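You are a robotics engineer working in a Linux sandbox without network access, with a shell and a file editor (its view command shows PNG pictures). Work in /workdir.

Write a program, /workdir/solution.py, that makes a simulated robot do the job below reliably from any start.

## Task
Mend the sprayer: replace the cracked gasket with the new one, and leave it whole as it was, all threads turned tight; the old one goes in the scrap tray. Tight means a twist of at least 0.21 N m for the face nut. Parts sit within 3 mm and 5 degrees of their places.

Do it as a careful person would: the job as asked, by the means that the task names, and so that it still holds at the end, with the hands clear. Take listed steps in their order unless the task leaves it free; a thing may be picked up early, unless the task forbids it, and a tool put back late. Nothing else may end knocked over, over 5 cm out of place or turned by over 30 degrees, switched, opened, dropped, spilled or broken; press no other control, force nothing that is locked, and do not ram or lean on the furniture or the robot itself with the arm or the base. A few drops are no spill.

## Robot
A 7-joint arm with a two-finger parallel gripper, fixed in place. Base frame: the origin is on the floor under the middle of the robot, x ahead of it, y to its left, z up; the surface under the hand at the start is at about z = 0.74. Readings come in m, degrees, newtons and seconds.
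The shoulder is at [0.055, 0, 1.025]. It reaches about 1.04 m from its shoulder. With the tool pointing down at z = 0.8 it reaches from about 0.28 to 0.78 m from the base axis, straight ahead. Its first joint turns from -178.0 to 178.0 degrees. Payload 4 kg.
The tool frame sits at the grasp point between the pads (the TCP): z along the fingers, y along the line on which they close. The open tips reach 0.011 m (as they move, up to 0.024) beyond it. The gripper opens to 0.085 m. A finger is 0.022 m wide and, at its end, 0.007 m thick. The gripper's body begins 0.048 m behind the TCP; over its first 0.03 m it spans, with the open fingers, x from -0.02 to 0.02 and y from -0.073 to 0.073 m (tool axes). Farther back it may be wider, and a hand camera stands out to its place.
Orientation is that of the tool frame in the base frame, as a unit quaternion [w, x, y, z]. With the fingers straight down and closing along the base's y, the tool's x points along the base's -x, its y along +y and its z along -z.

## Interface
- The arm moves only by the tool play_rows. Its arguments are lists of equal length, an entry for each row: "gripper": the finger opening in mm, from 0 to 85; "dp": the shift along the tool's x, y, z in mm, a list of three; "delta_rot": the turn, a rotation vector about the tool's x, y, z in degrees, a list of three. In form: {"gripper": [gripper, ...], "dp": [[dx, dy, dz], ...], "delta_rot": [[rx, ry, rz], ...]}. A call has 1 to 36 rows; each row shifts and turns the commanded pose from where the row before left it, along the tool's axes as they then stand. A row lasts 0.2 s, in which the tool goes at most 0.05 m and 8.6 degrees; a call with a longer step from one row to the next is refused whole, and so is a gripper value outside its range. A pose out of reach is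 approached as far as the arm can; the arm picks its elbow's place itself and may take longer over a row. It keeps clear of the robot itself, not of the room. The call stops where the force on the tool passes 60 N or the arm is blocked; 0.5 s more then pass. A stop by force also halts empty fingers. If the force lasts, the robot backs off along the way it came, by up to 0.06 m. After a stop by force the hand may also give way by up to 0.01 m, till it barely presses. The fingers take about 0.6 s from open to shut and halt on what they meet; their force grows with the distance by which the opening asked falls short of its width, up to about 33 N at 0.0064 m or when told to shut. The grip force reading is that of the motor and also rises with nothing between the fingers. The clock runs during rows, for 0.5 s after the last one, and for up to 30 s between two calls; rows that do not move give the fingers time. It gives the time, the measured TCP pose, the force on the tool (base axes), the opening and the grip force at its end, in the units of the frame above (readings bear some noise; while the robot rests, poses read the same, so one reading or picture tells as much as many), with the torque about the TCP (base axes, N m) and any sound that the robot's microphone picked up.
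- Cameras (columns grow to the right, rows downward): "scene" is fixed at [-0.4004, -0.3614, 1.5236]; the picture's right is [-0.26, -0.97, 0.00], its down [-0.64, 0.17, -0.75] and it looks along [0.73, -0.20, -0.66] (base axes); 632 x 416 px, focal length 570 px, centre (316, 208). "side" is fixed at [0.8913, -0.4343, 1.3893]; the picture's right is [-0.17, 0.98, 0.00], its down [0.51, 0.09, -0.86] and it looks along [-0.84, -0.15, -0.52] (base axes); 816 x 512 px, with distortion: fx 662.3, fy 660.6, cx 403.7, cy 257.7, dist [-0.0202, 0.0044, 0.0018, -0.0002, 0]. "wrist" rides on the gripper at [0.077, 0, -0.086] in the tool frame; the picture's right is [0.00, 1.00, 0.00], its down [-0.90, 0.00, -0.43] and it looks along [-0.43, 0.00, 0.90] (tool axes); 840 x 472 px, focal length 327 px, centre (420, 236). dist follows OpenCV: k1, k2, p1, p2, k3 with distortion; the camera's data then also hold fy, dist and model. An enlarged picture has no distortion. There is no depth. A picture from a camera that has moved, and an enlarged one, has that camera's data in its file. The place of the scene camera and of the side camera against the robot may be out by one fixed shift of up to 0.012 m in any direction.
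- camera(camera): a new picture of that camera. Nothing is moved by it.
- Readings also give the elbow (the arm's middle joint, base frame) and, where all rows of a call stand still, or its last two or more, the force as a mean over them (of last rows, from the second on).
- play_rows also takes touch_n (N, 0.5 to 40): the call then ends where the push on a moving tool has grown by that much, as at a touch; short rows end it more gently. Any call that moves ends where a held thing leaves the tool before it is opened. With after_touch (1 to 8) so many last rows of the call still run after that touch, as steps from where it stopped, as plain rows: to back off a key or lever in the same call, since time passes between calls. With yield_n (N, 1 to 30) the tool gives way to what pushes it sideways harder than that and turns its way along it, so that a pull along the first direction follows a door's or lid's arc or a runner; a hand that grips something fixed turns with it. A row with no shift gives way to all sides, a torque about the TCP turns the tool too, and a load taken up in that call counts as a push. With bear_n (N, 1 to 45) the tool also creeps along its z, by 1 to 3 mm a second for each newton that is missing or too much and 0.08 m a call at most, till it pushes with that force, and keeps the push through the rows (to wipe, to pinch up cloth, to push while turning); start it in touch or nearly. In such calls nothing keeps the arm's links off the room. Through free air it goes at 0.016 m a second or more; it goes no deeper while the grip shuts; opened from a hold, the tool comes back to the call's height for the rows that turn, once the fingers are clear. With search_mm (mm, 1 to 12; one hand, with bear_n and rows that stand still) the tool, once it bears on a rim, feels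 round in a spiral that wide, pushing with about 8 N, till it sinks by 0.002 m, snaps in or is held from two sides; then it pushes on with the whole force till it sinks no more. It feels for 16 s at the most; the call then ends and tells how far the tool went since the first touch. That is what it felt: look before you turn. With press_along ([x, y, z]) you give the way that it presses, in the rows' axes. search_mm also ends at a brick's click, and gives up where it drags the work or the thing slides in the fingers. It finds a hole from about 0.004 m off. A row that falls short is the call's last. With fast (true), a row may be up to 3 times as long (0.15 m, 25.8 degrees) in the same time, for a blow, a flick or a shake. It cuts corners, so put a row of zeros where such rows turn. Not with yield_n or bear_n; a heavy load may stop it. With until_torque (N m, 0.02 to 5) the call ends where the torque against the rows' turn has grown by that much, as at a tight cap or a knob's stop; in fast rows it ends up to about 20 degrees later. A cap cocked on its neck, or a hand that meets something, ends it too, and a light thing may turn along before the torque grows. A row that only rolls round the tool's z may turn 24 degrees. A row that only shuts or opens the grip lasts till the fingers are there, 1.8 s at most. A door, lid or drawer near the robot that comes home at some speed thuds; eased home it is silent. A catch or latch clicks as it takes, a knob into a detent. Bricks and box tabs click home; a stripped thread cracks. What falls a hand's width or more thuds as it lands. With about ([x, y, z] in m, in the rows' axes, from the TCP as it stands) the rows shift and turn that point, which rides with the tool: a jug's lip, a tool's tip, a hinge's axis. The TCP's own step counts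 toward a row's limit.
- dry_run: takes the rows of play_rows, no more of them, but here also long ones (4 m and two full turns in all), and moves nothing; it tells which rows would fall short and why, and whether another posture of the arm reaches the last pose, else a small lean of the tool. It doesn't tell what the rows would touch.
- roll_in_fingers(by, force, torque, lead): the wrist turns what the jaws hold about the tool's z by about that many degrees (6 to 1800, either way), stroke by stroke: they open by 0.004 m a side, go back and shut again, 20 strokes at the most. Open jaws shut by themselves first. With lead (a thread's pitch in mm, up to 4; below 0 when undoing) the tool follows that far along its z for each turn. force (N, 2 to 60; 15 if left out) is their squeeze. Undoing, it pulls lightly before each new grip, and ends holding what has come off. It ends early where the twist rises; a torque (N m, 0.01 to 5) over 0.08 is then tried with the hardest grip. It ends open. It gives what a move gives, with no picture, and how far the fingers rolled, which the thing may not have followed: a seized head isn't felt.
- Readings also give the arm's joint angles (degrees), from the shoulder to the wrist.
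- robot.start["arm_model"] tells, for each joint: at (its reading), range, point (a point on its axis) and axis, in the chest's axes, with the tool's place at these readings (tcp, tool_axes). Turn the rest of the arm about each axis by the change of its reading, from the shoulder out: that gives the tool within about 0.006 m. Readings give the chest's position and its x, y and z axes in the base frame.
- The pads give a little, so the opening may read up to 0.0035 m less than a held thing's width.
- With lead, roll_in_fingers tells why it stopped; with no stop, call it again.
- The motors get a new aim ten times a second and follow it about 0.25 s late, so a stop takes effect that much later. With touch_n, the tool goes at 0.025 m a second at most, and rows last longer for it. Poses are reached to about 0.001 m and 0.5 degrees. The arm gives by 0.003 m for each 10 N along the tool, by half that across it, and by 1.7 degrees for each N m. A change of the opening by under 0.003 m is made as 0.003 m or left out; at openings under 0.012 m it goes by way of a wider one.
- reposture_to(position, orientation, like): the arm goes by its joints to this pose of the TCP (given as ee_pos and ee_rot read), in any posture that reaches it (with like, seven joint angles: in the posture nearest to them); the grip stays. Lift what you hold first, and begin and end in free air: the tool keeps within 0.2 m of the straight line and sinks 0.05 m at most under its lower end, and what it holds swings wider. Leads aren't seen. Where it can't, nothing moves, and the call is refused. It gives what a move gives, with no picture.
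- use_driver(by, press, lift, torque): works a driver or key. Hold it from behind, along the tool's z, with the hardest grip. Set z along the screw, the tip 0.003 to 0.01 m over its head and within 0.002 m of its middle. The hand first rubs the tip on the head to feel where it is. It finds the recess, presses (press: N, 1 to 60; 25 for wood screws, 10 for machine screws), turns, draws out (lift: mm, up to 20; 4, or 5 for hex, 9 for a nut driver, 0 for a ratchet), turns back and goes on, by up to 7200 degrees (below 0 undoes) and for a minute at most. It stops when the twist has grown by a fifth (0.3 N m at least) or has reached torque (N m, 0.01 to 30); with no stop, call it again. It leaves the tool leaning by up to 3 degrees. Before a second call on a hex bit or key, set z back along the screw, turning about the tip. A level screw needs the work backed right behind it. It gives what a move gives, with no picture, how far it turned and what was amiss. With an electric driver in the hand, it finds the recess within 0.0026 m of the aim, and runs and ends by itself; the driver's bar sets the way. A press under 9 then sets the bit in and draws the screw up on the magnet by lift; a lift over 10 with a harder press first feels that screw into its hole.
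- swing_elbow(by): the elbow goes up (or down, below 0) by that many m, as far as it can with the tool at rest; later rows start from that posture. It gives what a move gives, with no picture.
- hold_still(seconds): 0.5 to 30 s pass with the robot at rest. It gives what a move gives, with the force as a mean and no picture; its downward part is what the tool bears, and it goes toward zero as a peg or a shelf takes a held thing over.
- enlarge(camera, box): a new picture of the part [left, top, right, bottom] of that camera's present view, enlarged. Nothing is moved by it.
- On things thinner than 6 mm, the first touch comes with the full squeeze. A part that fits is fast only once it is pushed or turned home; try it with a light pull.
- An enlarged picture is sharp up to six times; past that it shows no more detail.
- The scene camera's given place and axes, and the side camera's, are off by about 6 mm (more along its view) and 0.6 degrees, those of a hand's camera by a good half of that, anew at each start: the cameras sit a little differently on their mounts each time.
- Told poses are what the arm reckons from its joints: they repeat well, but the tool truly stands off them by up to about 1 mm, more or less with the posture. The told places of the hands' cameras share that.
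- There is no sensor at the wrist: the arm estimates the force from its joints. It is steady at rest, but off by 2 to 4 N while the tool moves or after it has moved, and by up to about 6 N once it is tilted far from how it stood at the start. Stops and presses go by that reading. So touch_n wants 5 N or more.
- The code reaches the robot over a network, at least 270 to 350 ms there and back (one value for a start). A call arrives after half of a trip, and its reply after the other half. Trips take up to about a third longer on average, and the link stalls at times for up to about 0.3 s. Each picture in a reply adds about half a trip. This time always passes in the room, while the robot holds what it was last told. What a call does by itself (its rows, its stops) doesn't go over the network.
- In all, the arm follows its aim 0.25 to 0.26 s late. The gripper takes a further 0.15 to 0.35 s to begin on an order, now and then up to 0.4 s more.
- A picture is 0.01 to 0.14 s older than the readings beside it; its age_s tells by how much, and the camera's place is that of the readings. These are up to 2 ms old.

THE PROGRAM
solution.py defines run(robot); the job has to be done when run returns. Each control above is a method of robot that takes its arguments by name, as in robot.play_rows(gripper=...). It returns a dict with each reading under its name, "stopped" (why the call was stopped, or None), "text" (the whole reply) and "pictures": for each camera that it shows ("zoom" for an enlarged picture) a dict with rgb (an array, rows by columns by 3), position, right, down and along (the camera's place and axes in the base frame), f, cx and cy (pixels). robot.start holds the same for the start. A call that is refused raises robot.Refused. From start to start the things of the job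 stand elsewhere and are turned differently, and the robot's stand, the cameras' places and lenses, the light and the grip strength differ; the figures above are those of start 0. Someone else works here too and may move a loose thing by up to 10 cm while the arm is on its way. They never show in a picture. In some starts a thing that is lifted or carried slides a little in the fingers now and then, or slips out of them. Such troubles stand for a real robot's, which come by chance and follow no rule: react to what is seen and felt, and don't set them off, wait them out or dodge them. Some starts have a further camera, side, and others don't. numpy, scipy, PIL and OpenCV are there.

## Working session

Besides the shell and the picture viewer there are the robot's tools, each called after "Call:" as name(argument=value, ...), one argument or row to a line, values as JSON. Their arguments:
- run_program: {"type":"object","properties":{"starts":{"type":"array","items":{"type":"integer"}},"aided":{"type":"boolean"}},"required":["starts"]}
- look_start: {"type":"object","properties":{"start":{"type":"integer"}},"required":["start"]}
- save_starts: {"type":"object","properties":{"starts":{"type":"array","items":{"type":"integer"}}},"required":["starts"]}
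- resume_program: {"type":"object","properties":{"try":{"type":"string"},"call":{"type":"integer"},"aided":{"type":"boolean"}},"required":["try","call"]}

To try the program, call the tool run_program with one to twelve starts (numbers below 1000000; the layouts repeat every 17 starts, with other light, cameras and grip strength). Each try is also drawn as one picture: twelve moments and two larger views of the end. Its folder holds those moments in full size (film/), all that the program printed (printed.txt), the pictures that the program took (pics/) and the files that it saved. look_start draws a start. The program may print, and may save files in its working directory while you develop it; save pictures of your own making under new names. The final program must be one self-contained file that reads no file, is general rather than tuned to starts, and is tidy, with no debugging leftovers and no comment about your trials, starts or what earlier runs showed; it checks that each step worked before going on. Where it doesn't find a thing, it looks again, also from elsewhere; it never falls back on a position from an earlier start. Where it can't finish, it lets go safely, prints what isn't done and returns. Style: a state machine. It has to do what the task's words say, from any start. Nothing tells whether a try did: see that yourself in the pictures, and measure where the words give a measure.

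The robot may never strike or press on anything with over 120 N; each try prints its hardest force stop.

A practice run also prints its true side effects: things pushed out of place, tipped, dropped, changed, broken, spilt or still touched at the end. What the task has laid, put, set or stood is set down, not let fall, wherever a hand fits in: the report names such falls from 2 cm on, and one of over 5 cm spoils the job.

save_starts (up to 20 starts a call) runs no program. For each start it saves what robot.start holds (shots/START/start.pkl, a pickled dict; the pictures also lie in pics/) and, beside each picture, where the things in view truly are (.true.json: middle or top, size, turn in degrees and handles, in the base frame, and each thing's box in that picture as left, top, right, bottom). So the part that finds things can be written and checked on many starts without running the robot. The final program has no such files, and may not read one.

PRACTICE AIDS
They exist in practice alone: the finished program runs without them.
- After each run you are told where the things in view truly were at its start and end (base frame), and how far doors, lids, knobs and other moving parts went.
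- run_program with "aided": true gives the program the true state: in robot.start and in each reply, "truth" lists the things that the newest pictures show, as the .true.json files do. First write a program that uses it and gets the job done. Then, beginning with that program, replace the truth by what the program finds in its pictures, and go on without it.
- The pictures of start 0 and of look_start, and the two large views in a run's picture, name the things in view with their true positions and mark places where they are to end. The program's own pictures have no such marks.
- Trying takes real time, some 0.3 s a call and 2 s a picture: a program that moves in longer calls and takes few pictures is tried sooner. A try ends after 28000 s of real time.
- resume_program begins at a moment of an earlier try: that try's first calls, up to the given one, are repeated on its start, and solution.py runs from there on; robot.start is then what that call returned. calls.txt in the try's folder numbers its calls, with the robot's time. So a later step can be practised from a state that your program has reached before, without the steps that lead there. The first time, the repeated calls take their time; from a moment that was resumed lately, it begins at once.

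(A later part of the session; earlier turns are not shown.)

View /tmp/m_scene0.png

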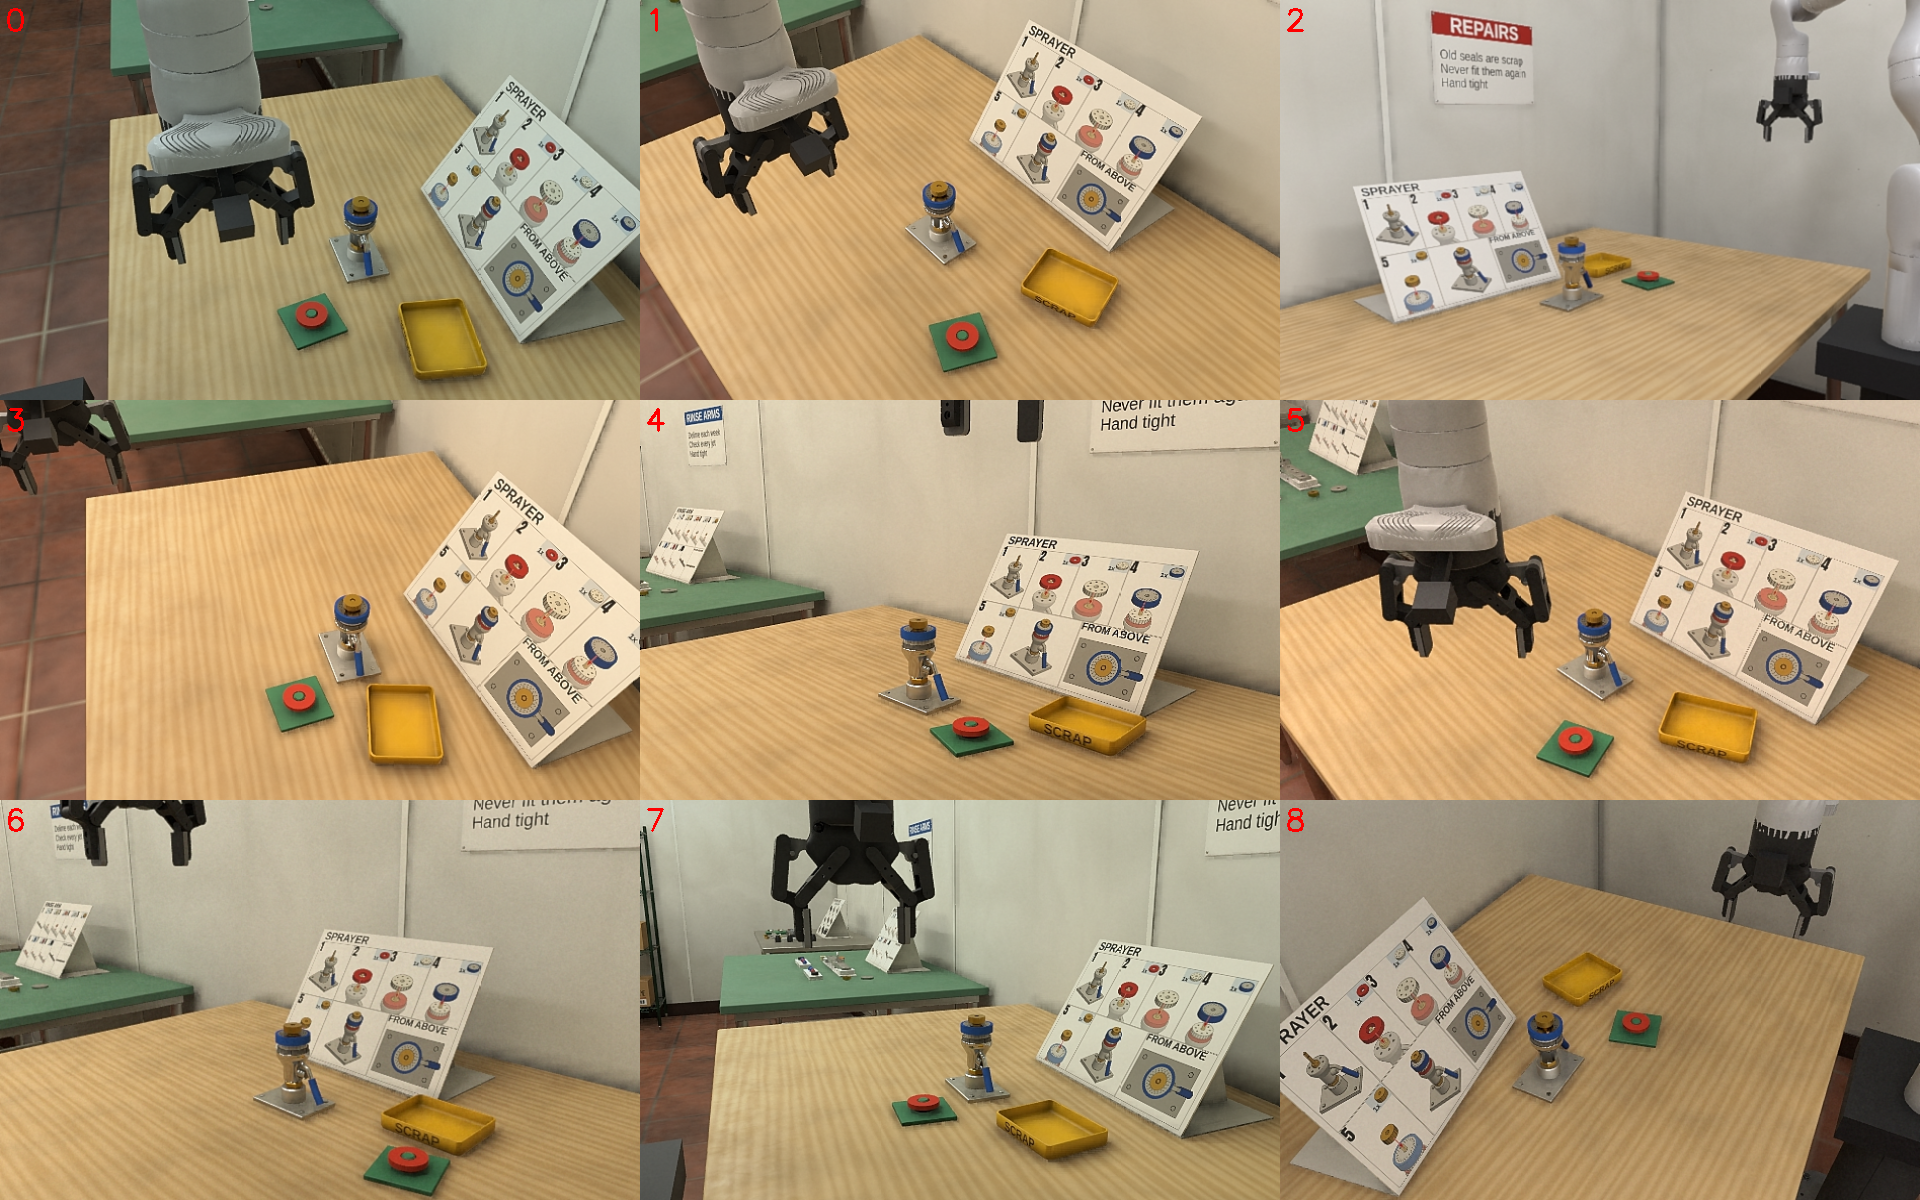

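View /tmp/m_scene1.png

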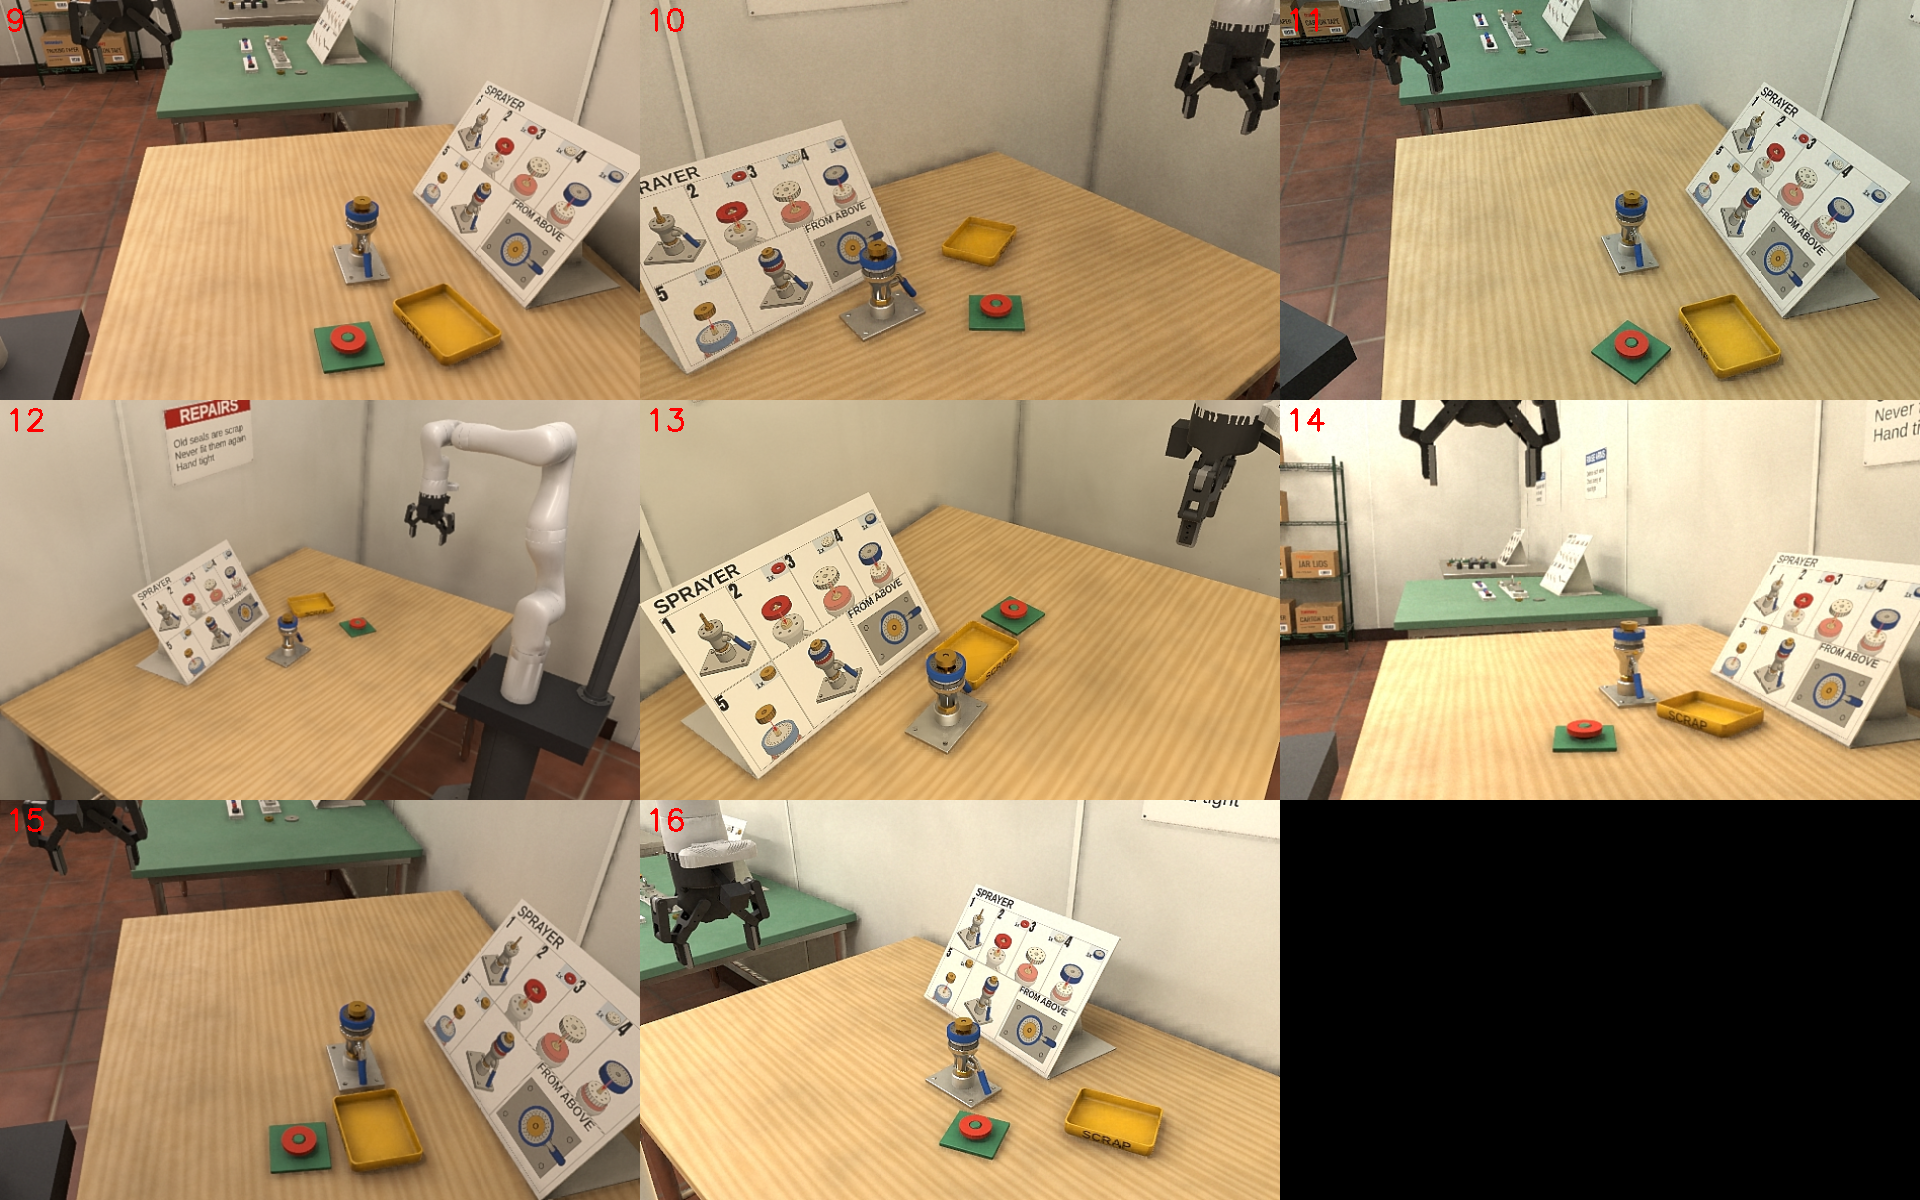

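```bash
mkdir -p /workdir/dev && cd /workdir && cat > dev/base.py <<'EOF'
import numpy as np, cv2, pickle
from scipy.spatial.transform import Rotation as Rot

def quat_R(q):
    return Rot.from_quat([q[1], q[2], q[3], q[0]]).as_matrix()
def R_quat(R):
    q = Rot.from_matrix(R).as_quat(); return [float(q[3]), float(q[0]), float(q[1]), float(q[2])]
def down_R(yaw):
    """tool z down, tool x at heading yaw (deg)"""
    a = np.radians(yaw); x = np.array([np.cos(a), np.sin(a), 0]); z = np.array([0, 0, -1.])
    return np.column_stack([x, np.cross(z, x), z])
def project(pic, P):
    d = np.atleast_2d(P) - pic['position']
    z = d @ pic['along']
    return np.column_stack([pic['cx'] + pic['f'] * (d @ pic['right']) / z, pic['cy'] + pic.get('fy', pic['f']) * (d @ pic['down']) / z])
class Arm:
    def __init__(s, robot):
        s.r = robot; s.last = robot.start; s.grip = 85; s.n = 0
        s.p = np.array(s.last['ee_pos']); s.R = quat_R(s.last['ee_rot'])
    def upd(s, res, tag=''):
        s.last = res
        if 'ee_pos' in res:
            s.p = np.array(res['ee_pos']); s.R = quat_R(res['ee_rot'])
        print(tag, res.get('clock'), res.get('ee_pos'), 'yaw %.1f' % np.degrees(np.arctan2(s.R[1,0], s.R[0,0])), 'F', res.get('ft_force'), 'M', res.get('moment'), 'gap', res.get('finger_gap'), res.get('finger_force'), 'stop', res.get('stopped'), list(res.get('pictures', {})))
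        return res
    def move(s, p, R=None, grip=None, step=0.04, rstep=8, hold=0, tag='move', **kw):
        if grip is not None: s.grip = grip
        R = s.R if R is None else R
        p = np.array(p, float)
        while True:
            rv = Rot.from_matrix(s.R.T @ R).as_rotvec()
            n = int(max(1, np.ceil(np.linalg.norm(p - s.p) / step), np.ceil(np.degrees(np.linalg.norm(rv)) / rstep)))
            m = min(n, 36 - hold)
            dps, Rc = [], s.R
            for i in range(m):
                dps.append((Rc.T @ (p - s.p) / n * 1000).tolist()); Rc = Rc @ Rot.from_rotvec(rv / n).as_matrix()
            res = s.r.play_rows(gripper=[s.grip] * (m + hold), dp=dps + [[0, 0, 0]] * hold, delta_rot=[np.degrees(rv / n).tolist()] * m + [[0, 0, 0]] * hold, **kw)
            s.upd(res, tag)
            if m == n or res['stopped']: return res
    def jaws(s, g, n=4):
        s.grip = g
        return s.upd(s.r.play_rows(gripper=[g] * n, dp=[[0, 0, 0]] * n, delta_rot=[[0, 0, 0]] * n), 'jaws')
    def save(s, name, pic):
        cv2.imwrite(name + '.png', pic['rgb'][..., ::-1])
        d = dict(pic); d['p'] = s.p; d['R'] = s.R
        pickle.dump(d, open(name + '.pkl', 'wb'))
    def shot(s, name, cam='wrist'):
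        pic = s.r.camera(camera=cam)['pictures'][cam]; s.save(name, pic); return pic
    def zoom(s, name, pic, P, half, cam='wrist'):
        u = project(pic, P)[0]; z = (np.array(P) - pic['position']) @ pic['along']; h = half * pic['f'] / z
        H, W = pic['rgb'].shape[:2]
        box = [int(max(0, u[0] - h)), int(max(0, u[1] - h)), int(min(W, u[0] + h)), int(min(H, u[1] + h))]
        res = s.r.enlarge(camera=cam, box=box); z = res['pictures']['zoom']; s.save(name, z)
        print(name, box, z['rgb'].shape, {k: v for k, v in z.items() if k != 'rgb'}); return z
def truth(res, name):
    t = res['truth']
    if isinstance(t, dict): t = t.get('things', t)
    for x in t:
        if x['name'] == name: return x
EOF
cat > dev/e1.py <<'EOF'
def run(robot):
    A = Arm(robot)
    print(robot.start['truth'])
    S = np.array([0.3, -0.615, 0.871]); G = np.array([0.174, -0.493, 0.764])
    res = robot.enlarge(camera='side', box=[0, 150, 280, 512]); A.save('card', res['pictures']['zoom']); print(res['text'])
    A.zoom('side_s', robot.start['pictures']['side'], S - [0,0,0.05], 0.1, 'side')
    res = A.move([0.3, -0.615, 0.96], down_R(90)); print(res['text'])
    pic = A.shot('w1'); A.zoom('z1', pic, S, 0.045)
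    A.move([0.3, -0.555, 0.92], down_R(90))
    pic = A.shot('w2'); A.zoom('z2', pic, S, 0.05)
    A.move([0.2, -0.6, 1.05], down_R(90))
    pic = A.shot('w3'); A.zoom('z3', pic, [0.25, -0.85, 0.85], 0.22)
    A.move([G[0], G[1], 0.95]); A.move([G[0], G[1], 0.82])
    pic = A.shot('w4'); A.zoom('z4', pic, G, 0.06)
EOF
cat dev/base.py dev/e1.py > solution.py
```

```text
(no output)
```

Call:
run_program(
  starts=[0],
  aided=true,
)

```text
start 0: the program ran to its end; ended at 17 s after 15 calls; force stops 0; side effects: none; picture: runs/002_start0/film.png
truly, at the start (base frame, m): new gasket middle [0.174, -0.493, 0.76], turned -171.0 degrees; flow disc middle [0.3, -0.615, 0.852], turned -180.0 degrees; spray face middle [0.3, -0.615, 0.864], turned -180.0 degrees; face nut middle [0.3, -0.615, 0.878], turned -180.0 degrees; cracked gasket middle [0.3, -0.615, 0.844], turned -180.0 degrees; scrap top [0.08, -0.679, 0.744], turned 171.0 degrees
truly, at the end (base frame, m): new gasket middle [0.174, -0.493, 0.76], turned -171.0 degrees; flow disc middle [0.3, -0.615, 0.852], turned -180.0 degrees; spray face middle [0.3, -0.615, 0.864], turned -180.0 degrees; face nut middle [0.3, -0.615, 0.878], turned -180.0 degrees; cracked gasket middle [0.3, -0.615, 0.844], turned -180.0 degrees; scrap top [0.08, -0.679, 0.744], turned 171.0 degrees; gasket peg middle [0.174, -0.493, 0.753], turned -171.0 degrees; scrap tray middle [0.08, -0.679, 0.752], turned 171.0 degrees; leaflet middle [0.249, -0.9, 0.873], turned 179.0 degrees
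 3) {'position': array([ 0.8913, -0.4343,  1.3893]), 'right': array([-0.1728,  0.985 ,  0.    ]), 'down': array([ 0.5082,  0.0892, -0.8566]), 'along': array([-0.8437, -0.148 , -0.516 ]), 'f': 2089.2, 'cx': 602.8, 'cy': -178.0, 'age_s': 0.032}
move 5.3 [0.2913, -0.6077, 0.9655] yaw 92.8 F [1.9, -0.2, 0.9] M [0.09, 0.2, 0.07] gap 0.0852 0.0 stop None []
clock: 5.3
ee_pos: [0.2913, -0.6077, 0.9655]
ee_rot: [-0.001, 0.69, 0.724, 0.0]
ft_force: [1.9, -0.2, 0.9]
moment: [0.09, 0.2, 0.07]
finger_gap: 0.0852
finger_force: 0.0
joint angles: [-50.3, 66.7, 89.5, 39.2, -74.3, 107.7, -175.4]
elbow: [0.299, -0.307, 1.1861]
out of reach, approached as far as the arm can: row 12 (row 12: joint 7 at its end (1 is at the shoulder); short by 0.013 m and 3.0 degrees)
joints allow a turn about the tool's z of: [0.0, -360.0]
chest position: [-0.0001, 0.0001, 1.0249]
chest axes: [[1.0, 0.0, 0.0], [0.0, 1.0, 0.0], [0.0, 0.0, 1.0]]
z1 [358, 159, 507, 307] (472, 840, 3) {'position': array([ 0.288 , -0.5311,  1.0512]), 'right': array([ 9.987e-01,  5.000e-02, -5.000e-04]), 'down': array([ 0.0453, -0.9014,  0.4305]), 'along': array([ 0.0212, -0.43  , -0.9026]), 'f': 1042.5, 'cx': 380.1, 'cy': 245.6, 'age_s': 0.037}
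move 7.8 [0.2987, -0.5548, 0.92] yaw 90.0 F [-0.1, -0.5, -2.3] M [0.11, 0.06, 0.07] gap 0.0852 0.1 stop None []
z2 [329, 263, 510, 444] (472, 840, 3) {'position': array([ 0.2994, -0.4781,  1.0055]), 'right': array([1.    , 0.0013, 0.0024]), 'down': array([ 1.000e-04, -9.008e-01,  4.343e-01]), 'along': array([ 0.0028, -0.4343, -0.9008]), 'f': 852.5, 'cx': 421.3, 'cy': -70.4, 'age_s': 0.028}
move 10.7 [0.201, -0.6001, 1.0505] yaw 90.0 F [1.5, 1.5, 0.8] M [-0.22, 0.16, 0.19] gap 0.0852 0.1 stop None []
z3 [279, 195, 640, 472] (472, 840, 3) {'position': array([ 0.2014, -0.5238,  1.1358]), 'right': array([1.e+00, 7.e-04, 1.e-03]), 'down': array([ 3.000e-04, -9.022e-01,  4.313e-01]), 'along': array([ 0.0012, -0.4313, -0.9022]), 'f': 557.0, 'cx': 352.7, 'cy': 69.9, 'age_s': 0.032}
move 14.2 [0.1732, -0.4941, 0.9494] yaw 90.0 F [1.8, -1.3, 1.3] M [0.15, 0.16, 0.1] gap 0.0852 0.0 stop None []
move 15.8 [0.1748, -0.4928, 0.8198] yaw 90.0 F [1.5, -1.4, 1.7] M [0.29, 0.36, 0.19] gap 0.0852 0.2 stop None []
z4 [294, 130, 538, 375] (472, 840, 3) {'position': array([ 0.1754, -0.4162,  0.9055]), 'right': array([1.0e+00, 1.3e-03, 8.0e-04]), 'down': array([ 8.000e-04, -9.021e-01,  4.315e-01]), 'along': array([ 0.0013, -0.4315, -0.9021]), 'f': 629.8, 'cx': 427.7, 'cy': 204.2, 'age_s': 0.048}
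```

```bash
cd /workdir/runs/002_start0 && ls . pics film && head -c 3500 printed.txt; cat calls.txt
```

```text
.:
calls.txt
card.pkl
card.png
film
film.png
pics
printed.txt
side_s.pkl
side_s.png
solution.py
w1.pkl
w1.png
w2.pkl
w2.png
w3.pkl
w3.png
w4.pkl
w4.png
z1.pkl
z1.png
z2.pkl
z2.png
z3.pkl
z3.png
z4.pkl
z4.png

film:
00_0s.png
01_0s.png
02_5s.png
03_5s.png
04_5s.png
05_11s.png
06_11s.png
07_16s.png
08_16s.png
09_16s.png
10_17s.png
11_17s.png

pics:
000_scene.json
000_scene.png
000_side.json
000_side.png
000_wrist.json
000_wrist.png
001_zoom.json
001_zoom.png
002_zoom.json
002_zoom.png
005_wrist.json
005_wrist.png
006_zoom.json
006_zoom.png
008_wrist.json
008_wrist.png
009_zoom.json
009_zoom.png
012_wrist.json
012_wrist.png
013_zoom.json
013_zoom.png
017_wrist.json
017_wrist.png
018_zoom.json
018_zoom.png
[{'name': 'new gasket', 'centre': [0.174, -0.493, 0.76], 'size': [0.052, 0.052, 0.008], 'yaw': -171.0, 'tilt': 0, 'foot_top_z': [0.756, 0.764]}, {'name': 'flow disc', 'centre': [0.3, -0.615, 0.852], 'size': [0.047, 0.047, 0.009], 'yaw': -180.0, 'tilt': 0, 'foot_top_z': [0.848, 0.857]}, {'name': 'spray face', 'centre': [0.3, -0.615, 0.864], 'size': [0.058, 0.058, 0.014], 'yaw': -180.0, 'tilt': 0, 'foot_top_z': [0.857, 0.871]}, {'name': 'face nut', 'centre': [0.3, -0.615, 0.878], 'size': [0.03, 0.03, 0.015], 'yaw': -180.0, 'tilt': 0, 'foot_top_z': [0.871, 0.886]}, {'name': 'cracked gasket', 'centre': [0.3, -0.615, 0.844], 'size': [0.052, 0.052, 0.008], 'yaw': -180.0, 'tilt': 0, 'foot_top_z': [0.84, 0.848]}, {'name': 'scrap', 'top': [0.08, -0.679, 0.744], 'size': [0.134, 0.104], 'yaw': 171.0}]
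1.39 times; it has an f, cx and cy of its own
side_s [261, 314, 423, 475] (510, 816, 3) {'position': array([ 0.8913, -0.4343,  1.3893]), 'right': array([-0.1728,  0.985 ,  0.    ]), 'down': array([ 0.5082,  0.0892, -0.8566]), 'along': array([-0.8437, -0.148 , -0.516 ]), 'f': 2089.2, 'cx': 602.8, 'cy': -178.0, 'age_s': 0.032}
move 5.3 [0.2913, -0.6077, 0.9655] yaw 92.8 F [1.9, -0.2, 0.9] M [0.09, 0.2, 0.07] gap 0.0852 0.0 stop None []
clock: 5.3
ee_pos: [0.2913, -0.6077, 0.9655]
ee_rot: [-0.001, 0.69, 0.724, 0.0]
ft_force: [1.9, -0.2, 0.9]
moment: [0.09, 0.2, 0.07]
finger_gap: 0.0852
finger_force: 0.0
joint angles: [-50.3, 66.7, 89.5, 39.2, -74.3, 107.7, -175.4]
elbow: [0.299, -0.307, 1.1861]
out of reach, approached as far as the arm can: row 12 (row 12: joint 7 at its end (1 is at the shoulder); short by 0.013 m and 3.0 degrees)
joints allow a turn about the tool's z of: [0.0, -360.0]
chest position: [-0.0001, 0.0001, 1.0249]
chest axes: [[1.0, 0.0, 0.0], [0.0, 1.0, 0.0], [0.0, 0.0, 1.0]]
z1 [358, 159, 507, 307] (472, 840, 3) {'position': array([ 0.288 , -0.5311,  1.0512]), 'right': array([ 9.987e-01,  5.000e-02, -5.000e-04]), 'down': array([ 0.0453, -0.9014,  0.4305]), 'along': array([ 0.0212, -0.43  , -0.9026]), 'f': 1042.5, 'cx': 380.1, 'cy': 245.6, 'age_s': 0.037}
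move 7.8 [0.2987, -0.5548, 0.92] yaw 90.0 F [-0.1, -0.5, -2.3] M [0.11, 0.06, 0.07] gap 0.0852 0.1 stop None []
z2 [329, 263, 510, 444] (472, 840, 3) {'position': array([ 0.2994, -0.4781,  1.0055]), 'right': array([1.    , 0.0013, 0.0024]), 'down': array([ 1.000e-04, -9.008e-01,  4.343e-01]), 'along': array([ 0.0028, -0.4343, -0.9008]), 'f': 852.5, 'cx': 421.3, 'cy': -70.4, 'age_s': 0.028}
move 10.7 [0.201, -0.6001, 1.0505] yaw 90.0 F [1.5, 1.5, 0.8] M [-0.22, 0.16, 0.19] gap 0.0852 0.1 stop None []
z3 [279, 195, 640, 472] (472, 840, 3) {'position': array([ 0.2014, -0.5238,  1.1358]), 'right': array([1.e+00, 7.e-04, 1.e-03]), 'down': array([ 3.000e-04, -9.022e-01,  4.313e-01]), 'along': array([ 0.0012, -0.4313, -0.9022]), 'f': 557.0, 'cx': 352.7, 'cy': 69.9, 'age_s': 0.032}
move 14.2 [0.1732, -0.4941, 0.9494] yaw 90.0 F [1.8, -1.3, 1.3] M [0.15, 0.16, 0.1] gap 0.0852 0.0 stop None []
move 15.8 [0.1748, -0.4928, 0.8198] yaw 90.0 F [1.5, -1.4, 1.7] M [0.29, 0.36, 0.19] gap 0.0852 0.2 stop None []
z4 [294, 130, 538, 375] (472, 840, 3) {'position': array([ 0.1754, -0.4162,  0.9055]), 'right': array([1.0e+00, 1.3e-03, 8.0e-04]), 'down': array([ 8.000e-04, -9.021e-01,  4.315e-01]), 'along': array([ 0.0013, -0.4315, -0.9021]), 'f': 629.8, 'cx': 427.7, 'cy': 204.2, 'age_s': 0.048}
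1 0.2 s enlarge
2 0.7 s enlarge
3 5.3 s play_rows
4 5.6 s camera
5 6.2 s enlarge
6 7.8 s play_rows
7 8.2 s camera
8 8.7 s enlarge
9 10.7 s play_rows
10 11.0 s camera
11 11.6 s enlarge
12 14.2 s play_rows
13 15.8 s play_rows
14 16.1 s camera
15 16.6 s enlarge
```

View /workdir/runs/002_start0/z2.png

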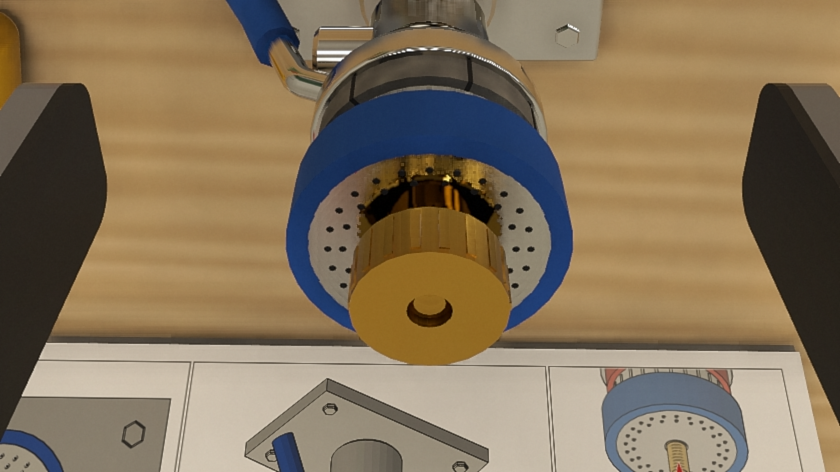

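View /workdir/runs/002_start0/z3.png

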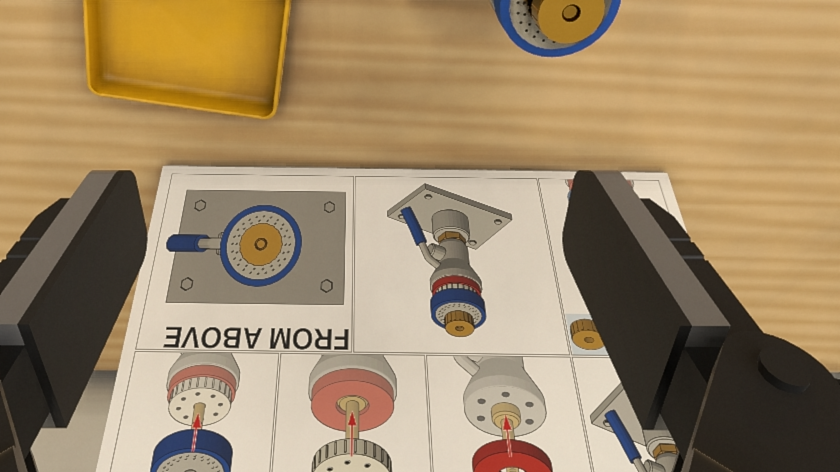

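View /workdir/runs/002_start0/z4.png

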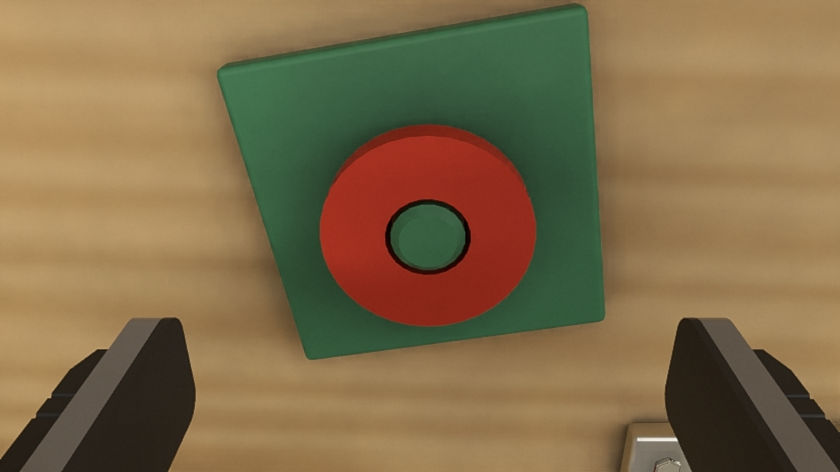

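View /workdir/runs/002_start0/side_s.png

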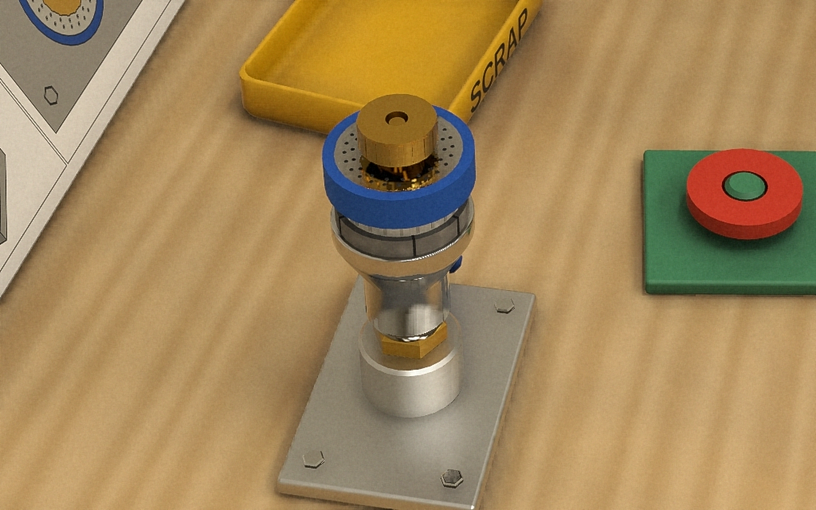

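View /workdir/runs/002_start0/card.png

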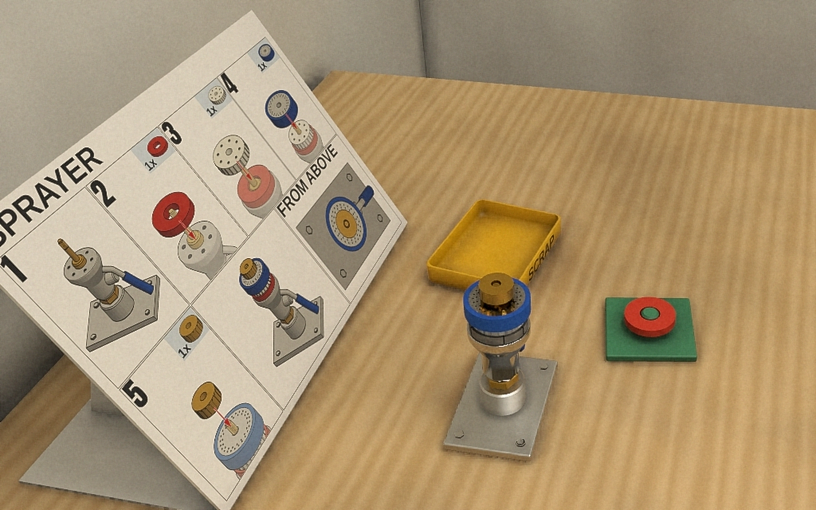

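```bash
cd /workdir && cat > dev/e2.py <<'EOF'
def run(robot):
    A = Arm(robot)
    res = robot.enlarge(camera='scene', box=[40, 100, 240, 260]); A.save('c1', res['pictures']['zoom'])
    res = robot.enlarge(camera='scene', box=[0, 180, 140, 300]); A.save('c2', res['pictures']['zoom'])
    res = robot.enlarge(camera='scene', box=[80, 140, 250, 250]); A.save('c3', res['pictures']['zoom'])
    for cam in ['scene','side']:
        A.zoom(cam+'_s', robot.start['pictures'][cam], [0.3,-0.615,0.85], 0.05, cam)
EOF
cat dev/base.py dev/e2.py > solution.py; python3 -c "
import json
for s in range(17):
    for c in ['scene','side']:
        j=json.load(open(f'/workdir/shots/{s}/pics/000_{c}.json')); print(s,c,j['position'],j['along'],j.get('dist'))
"
```

```text
0 scene [-0.4004, -0.3614, 1.5236] [0.7263, -0.196, -0.6589] None
0 side [0.8913, -0.4343, 1.3893] [-0.8437, -0.148, -0.516] [-0.0202, 0.0044, 0.0018, -0.0002, 0]
1 scene [-0.2471, -0.1971, 1.594] [0.5201, -0.4399, -0.7321] None
1 side [0.6934, -0.2637, 1.5942] [-0.5869, -0.3676, -0.7214] [-0.0202, 0.0044, 0.0018, -0.0002, 0]
2 scene [1.1605, 0.1448, 1.1649] [-0.7922, -0.5885, -0.1614] None
2 side [0.7169, -0.3209, 1.6124] [-0.5975, -0.2929, -0.7465] [-0.0202, 0.0044, 0.0018, -0.0002, 0]
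3 scene [-0.2573, -0.3757, 1.5438] [0.6786, -0.1894, -0.7096] None
3 side [0.7454, -0.2574, 1.5197] [-0.6191, -0.3479, -0.704] [-0.0202, 0.0044, 0.0018, -0.0002, 0]
4 scene [-0.3236, 0.0177, 1.1252] [0.6688, -0.7177, -0.1941] None
4 side [0.6102, -0.2163, 1.5572] [-0.5202, -0.4348, -0.7351] [-0.0202, 0.0044, 0.0018, -0.0002, 0]
5 scene [-0.314, -0.5324, 1.4282] [0.8461, 0.0179, -0.5328] None
5 side [0.5676, 0.0938, 1.4272] [-0.276, -0.763, -0.5846] [-0.0202, 0.0044, 0.0018, -0.0002, 0]
6 scene [-0.3351, 0.0001, 1.1462] [0.6659, -0.7034, -0.2487] None
6 side [0.8235, -0.3962, 1.5064] [-0.692, -0.205, -0.6922] [-0.0202, 0.0044, 0.0018, -0.0002, 0]
7 scene [-0.7048, -0.224, 1.1289] [0.9117, -0.3541, -0.2085] None
7 side [0.5706, -0.1409, 1.4669] [-0.605, -0.4767, -0.6378] [-0.0202, 0.0044, 0.0018, -0.0002, 0]
8 scene [0.8626, -0.2342, 1.5219] [-0.6663, -0.3425, -0.6624] None
8 side [-0.3214, -0.3129, 1.5884] [0.6198, -0.2969, -0.7265] [-0.0202, 0.0044, 0.0018, -0.0002, 0]
9 scene [-0.5442, -0.4164, 1.3541] [0.8453, -0.1584, -0.5103] None
9 side [0.5678, -0.2828, 1.6081] [-0.5073, -0.3903, -0.7683] [-0.0202, 0.0044, 0.0018, -0.0002, 0]
10 scene [0.6696, 0.0706, 1.3717] [-0.5424, -0.7013, -0.4627] None
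10 side [-0.5244, -0.2995, 1.3712] [0.8245, -0.2848, -0.489] [-0.0202, 0.0044, 0.0018, -0.0002, 0]
11 scene [-0.1347, -0.7595, 1.4162] [0.7211, 0.3937, -0.5701] None
11 side [0.6611, 0.1767, 1.4636] [-0.1524, -0.7717, -0.6175] [-0.0202, 0.0044, 0.0018, -0.0002, 0]
12 scene [1.358, 0.2966, 1.7893] [-0.6852, -0.5185, -0.5115] None
12 side [-0.5103, -0.4485, 1.4083] [0.8224, -0.1243, -0.5552] [-0.0202, 0.0044, 0.0018, -0.0002, 0]
13 scene [0.3638, 0.6962, 1.4489] [0.4307, -0.6672, -0.6077] None
13 side [0.2515, -0.3713, 1.4492] [0.518, 0.6136, -0.596] [-0.0202, 0.0044, 0.0018, -0.0002, 0]
14 scene [-0.7493, -0.2841, 1.0826] [0.9456, -0.2918, -0.144] None
14 side [0.5448, -0.1463, 1.5056] [-0.5925, -0.4714, -0.6532] [-0.0202, 0.0044, 0.0018, -0.0002, 0]
15 scene [-0.5057, -0.4206, 1.477] [0.7711, -0.1434, -0.6204] None
15 side [0.62, -0.1461, 1.4601] [-0.626, -0.5133, -0.587] [-0.0202, 0.0044, 0.0018, -0.0002, 0]
16 scene [-0.2922, -0.0053, 1.3832] [0.6296, -0.618, -0.4708] None
16 side [0.9673, -0.2308, 1.3829] [-0.7529, -0.4452, -0.4847] [-0.0202, 0.0044, 0.0018, -0.0002, 0]
```

Call:
run_program(
  starts=[10],
  aided=true,
)

```text
start 10: the program ran to its end; ended at 2 s after 5 calls; force stops 0; side effects: none; picture: runs/003_start10/film.png
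truly, at the start (base frame, m): new gasket middle [0.149, -0.503, 0.76], turned 141.0 degrees; flow disc middle [0.3, -0.615, 0.852], turned -180.0 degrees; spray face middle [0.3, -0.615, 0.864], turned -180.0 degrees; face nut middle [0.3, -0.615, 0.878], turned -180.0 degrees; cracked gasket middle [0.3, -0.615, 0.844], turned -180.0 degrees; scrap top [0.025, -0.691, 0.744], turned -152.0 degrees
truly, at the end (base frame, m): new gasket middle [0.149, -0.503, 0.76], turned 141.0 degrees; flow disc middle [0.3, -0.615, 0.852], turned -180.0 degrees; spray face middle [0.3, -0.615, 0.864], turned -180.0 degrees; face nut middle [0.3, -0.615, 0.878], turned -180.0 degrees; cracked gasket middle [0.3, -0.615, 0.844], turned -180.0 degrees; scrap top [0.025, -0.691, 0.744], turned -152.0 degrees
scene_s [206, 243, 268, 305] (416, 632, 3) {'position': array([0.6696, 0.0706, 1.3717]), 'right': array([-0.791 ,  0.6118,  0.    ]), 'down': array([ 0.2831,  0.366 , -0.8865]), 'along': array([-0.5424, -0.7013, -0.4627]), 'f': 3834.4, 'cx': 846.1, 'cy': -234.8, 'age_s': 0.032}
side_s [390, 240, 453, 303] (510, 816, 3) {'position': array([-0.5244, -0.2995,  1.3712]), 'right': array([-0.3265, -0.9452,  0.    ]), 'down': array([-0.4622,  0.1597, -0.8723]), 'along': array([ 0.8245, -0.2848, -0.489 ]), 'f': 5207.8, 'cx': 264.1, 'cy': 143.3, 'age_s': 0.039}
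```

```bash
cd /workdir/runs/003_start10 && python3 -c "
import cv2,numpy as np
a=[cv2.resize(cv2.imread(n+'.png'),(816,530),interpolation=cv2.INTER_CUBIC) for n in ['c1','c2','c3','side_s']]
cv2.imwrite('/tmp/a.png',np.vstack([np.hstack(a[:2]),np.hstack(a[2:])]))"
```

```text
(no output)
```

View /tmp/a.png

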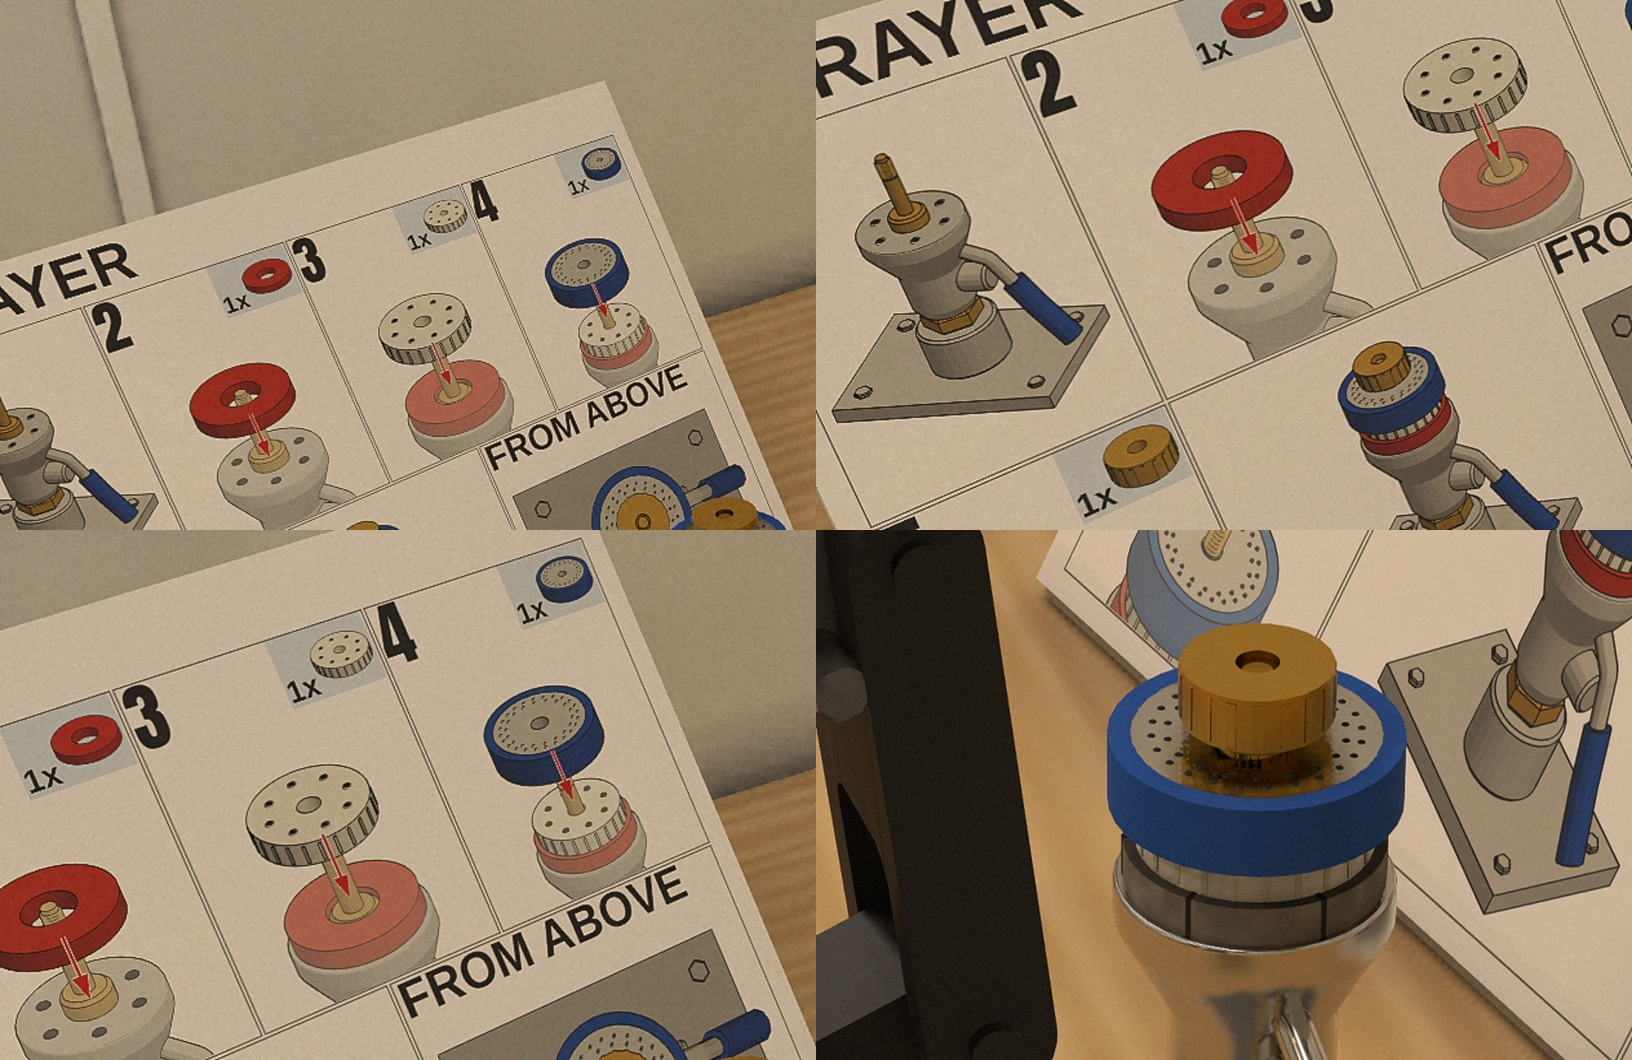

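```bash
cd /workdir && cat > dev/e3.py <<'EOF'
def run(robot):
    A = Arm(robot)
    S = np.array([0.3, -0.615, 0.871])
    T = np.array([0.33,-0.48,0.80])
    A.move(T+[0,0,0.15], down_R(-90)); print(A.last['text'])
    A.move(T)
    for i in range(3):
        A.jaws(85, 2)
    for i in range(4):
        A.move(T, down_R(-90), tag='corr')
    for d in [0.0005]*4+[-0.0005]*4+[0.002,-0.002]:
        A.move(A.p+[d,0,0], tag='d%g'%d)
    for g in [85, 58, 47, 30]:
        A.jaws(g)
        A.move([T[0],T[1],0.775], down_R(-90))
        A.move([T[0],T[1],0.745], step=0.002, touch_n=6, tag='touch%d'%g)
        print(A.last['text'].split('\n')[-5:])
        A.upd(robot.hold_still(seconds=0.5),'still')
        A.move([T[0],T[1],0.78])
        A.upd(robot.hold_still(seconds=0.5),'free')
    A.move(T+[0,0,0.15], grip=50)
    A.move([S[0],S[1],0.95], down_R(-90))
    A.move([S[0],S[1],0.8735+0.0237])
    A.move([S[0],S[1],0.8735+0.0237])
    pic = A.shot('w1'); A.zoom('z1', pic, S, 0.045)
    A.upd(robot.hold_still(seconds=0.5),'free')
    A.jaws(20); A.upd(robot.hold_still(seconds=0.5),'gripped')
    pic = A.shot('w2'); A.zoom('z2', pic, S, 0.045)
    for i in range(8):
        res = A.upd(robot.roll_in_fingers(by=-360, force=30, torque=1.0, lead=-1.25), 'roll'); print(res['text'])
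        r = robot.camera(camera='side'); print(truth(r,'face nut'))
        if res['finger_gap']<0.032: break
    pic = A.shot('w3'); A.zoom('z3', pic, S, 0.045)
EOF
cat dev/base.py dev/e3.py > solution.py
```

```text
(no output)
```

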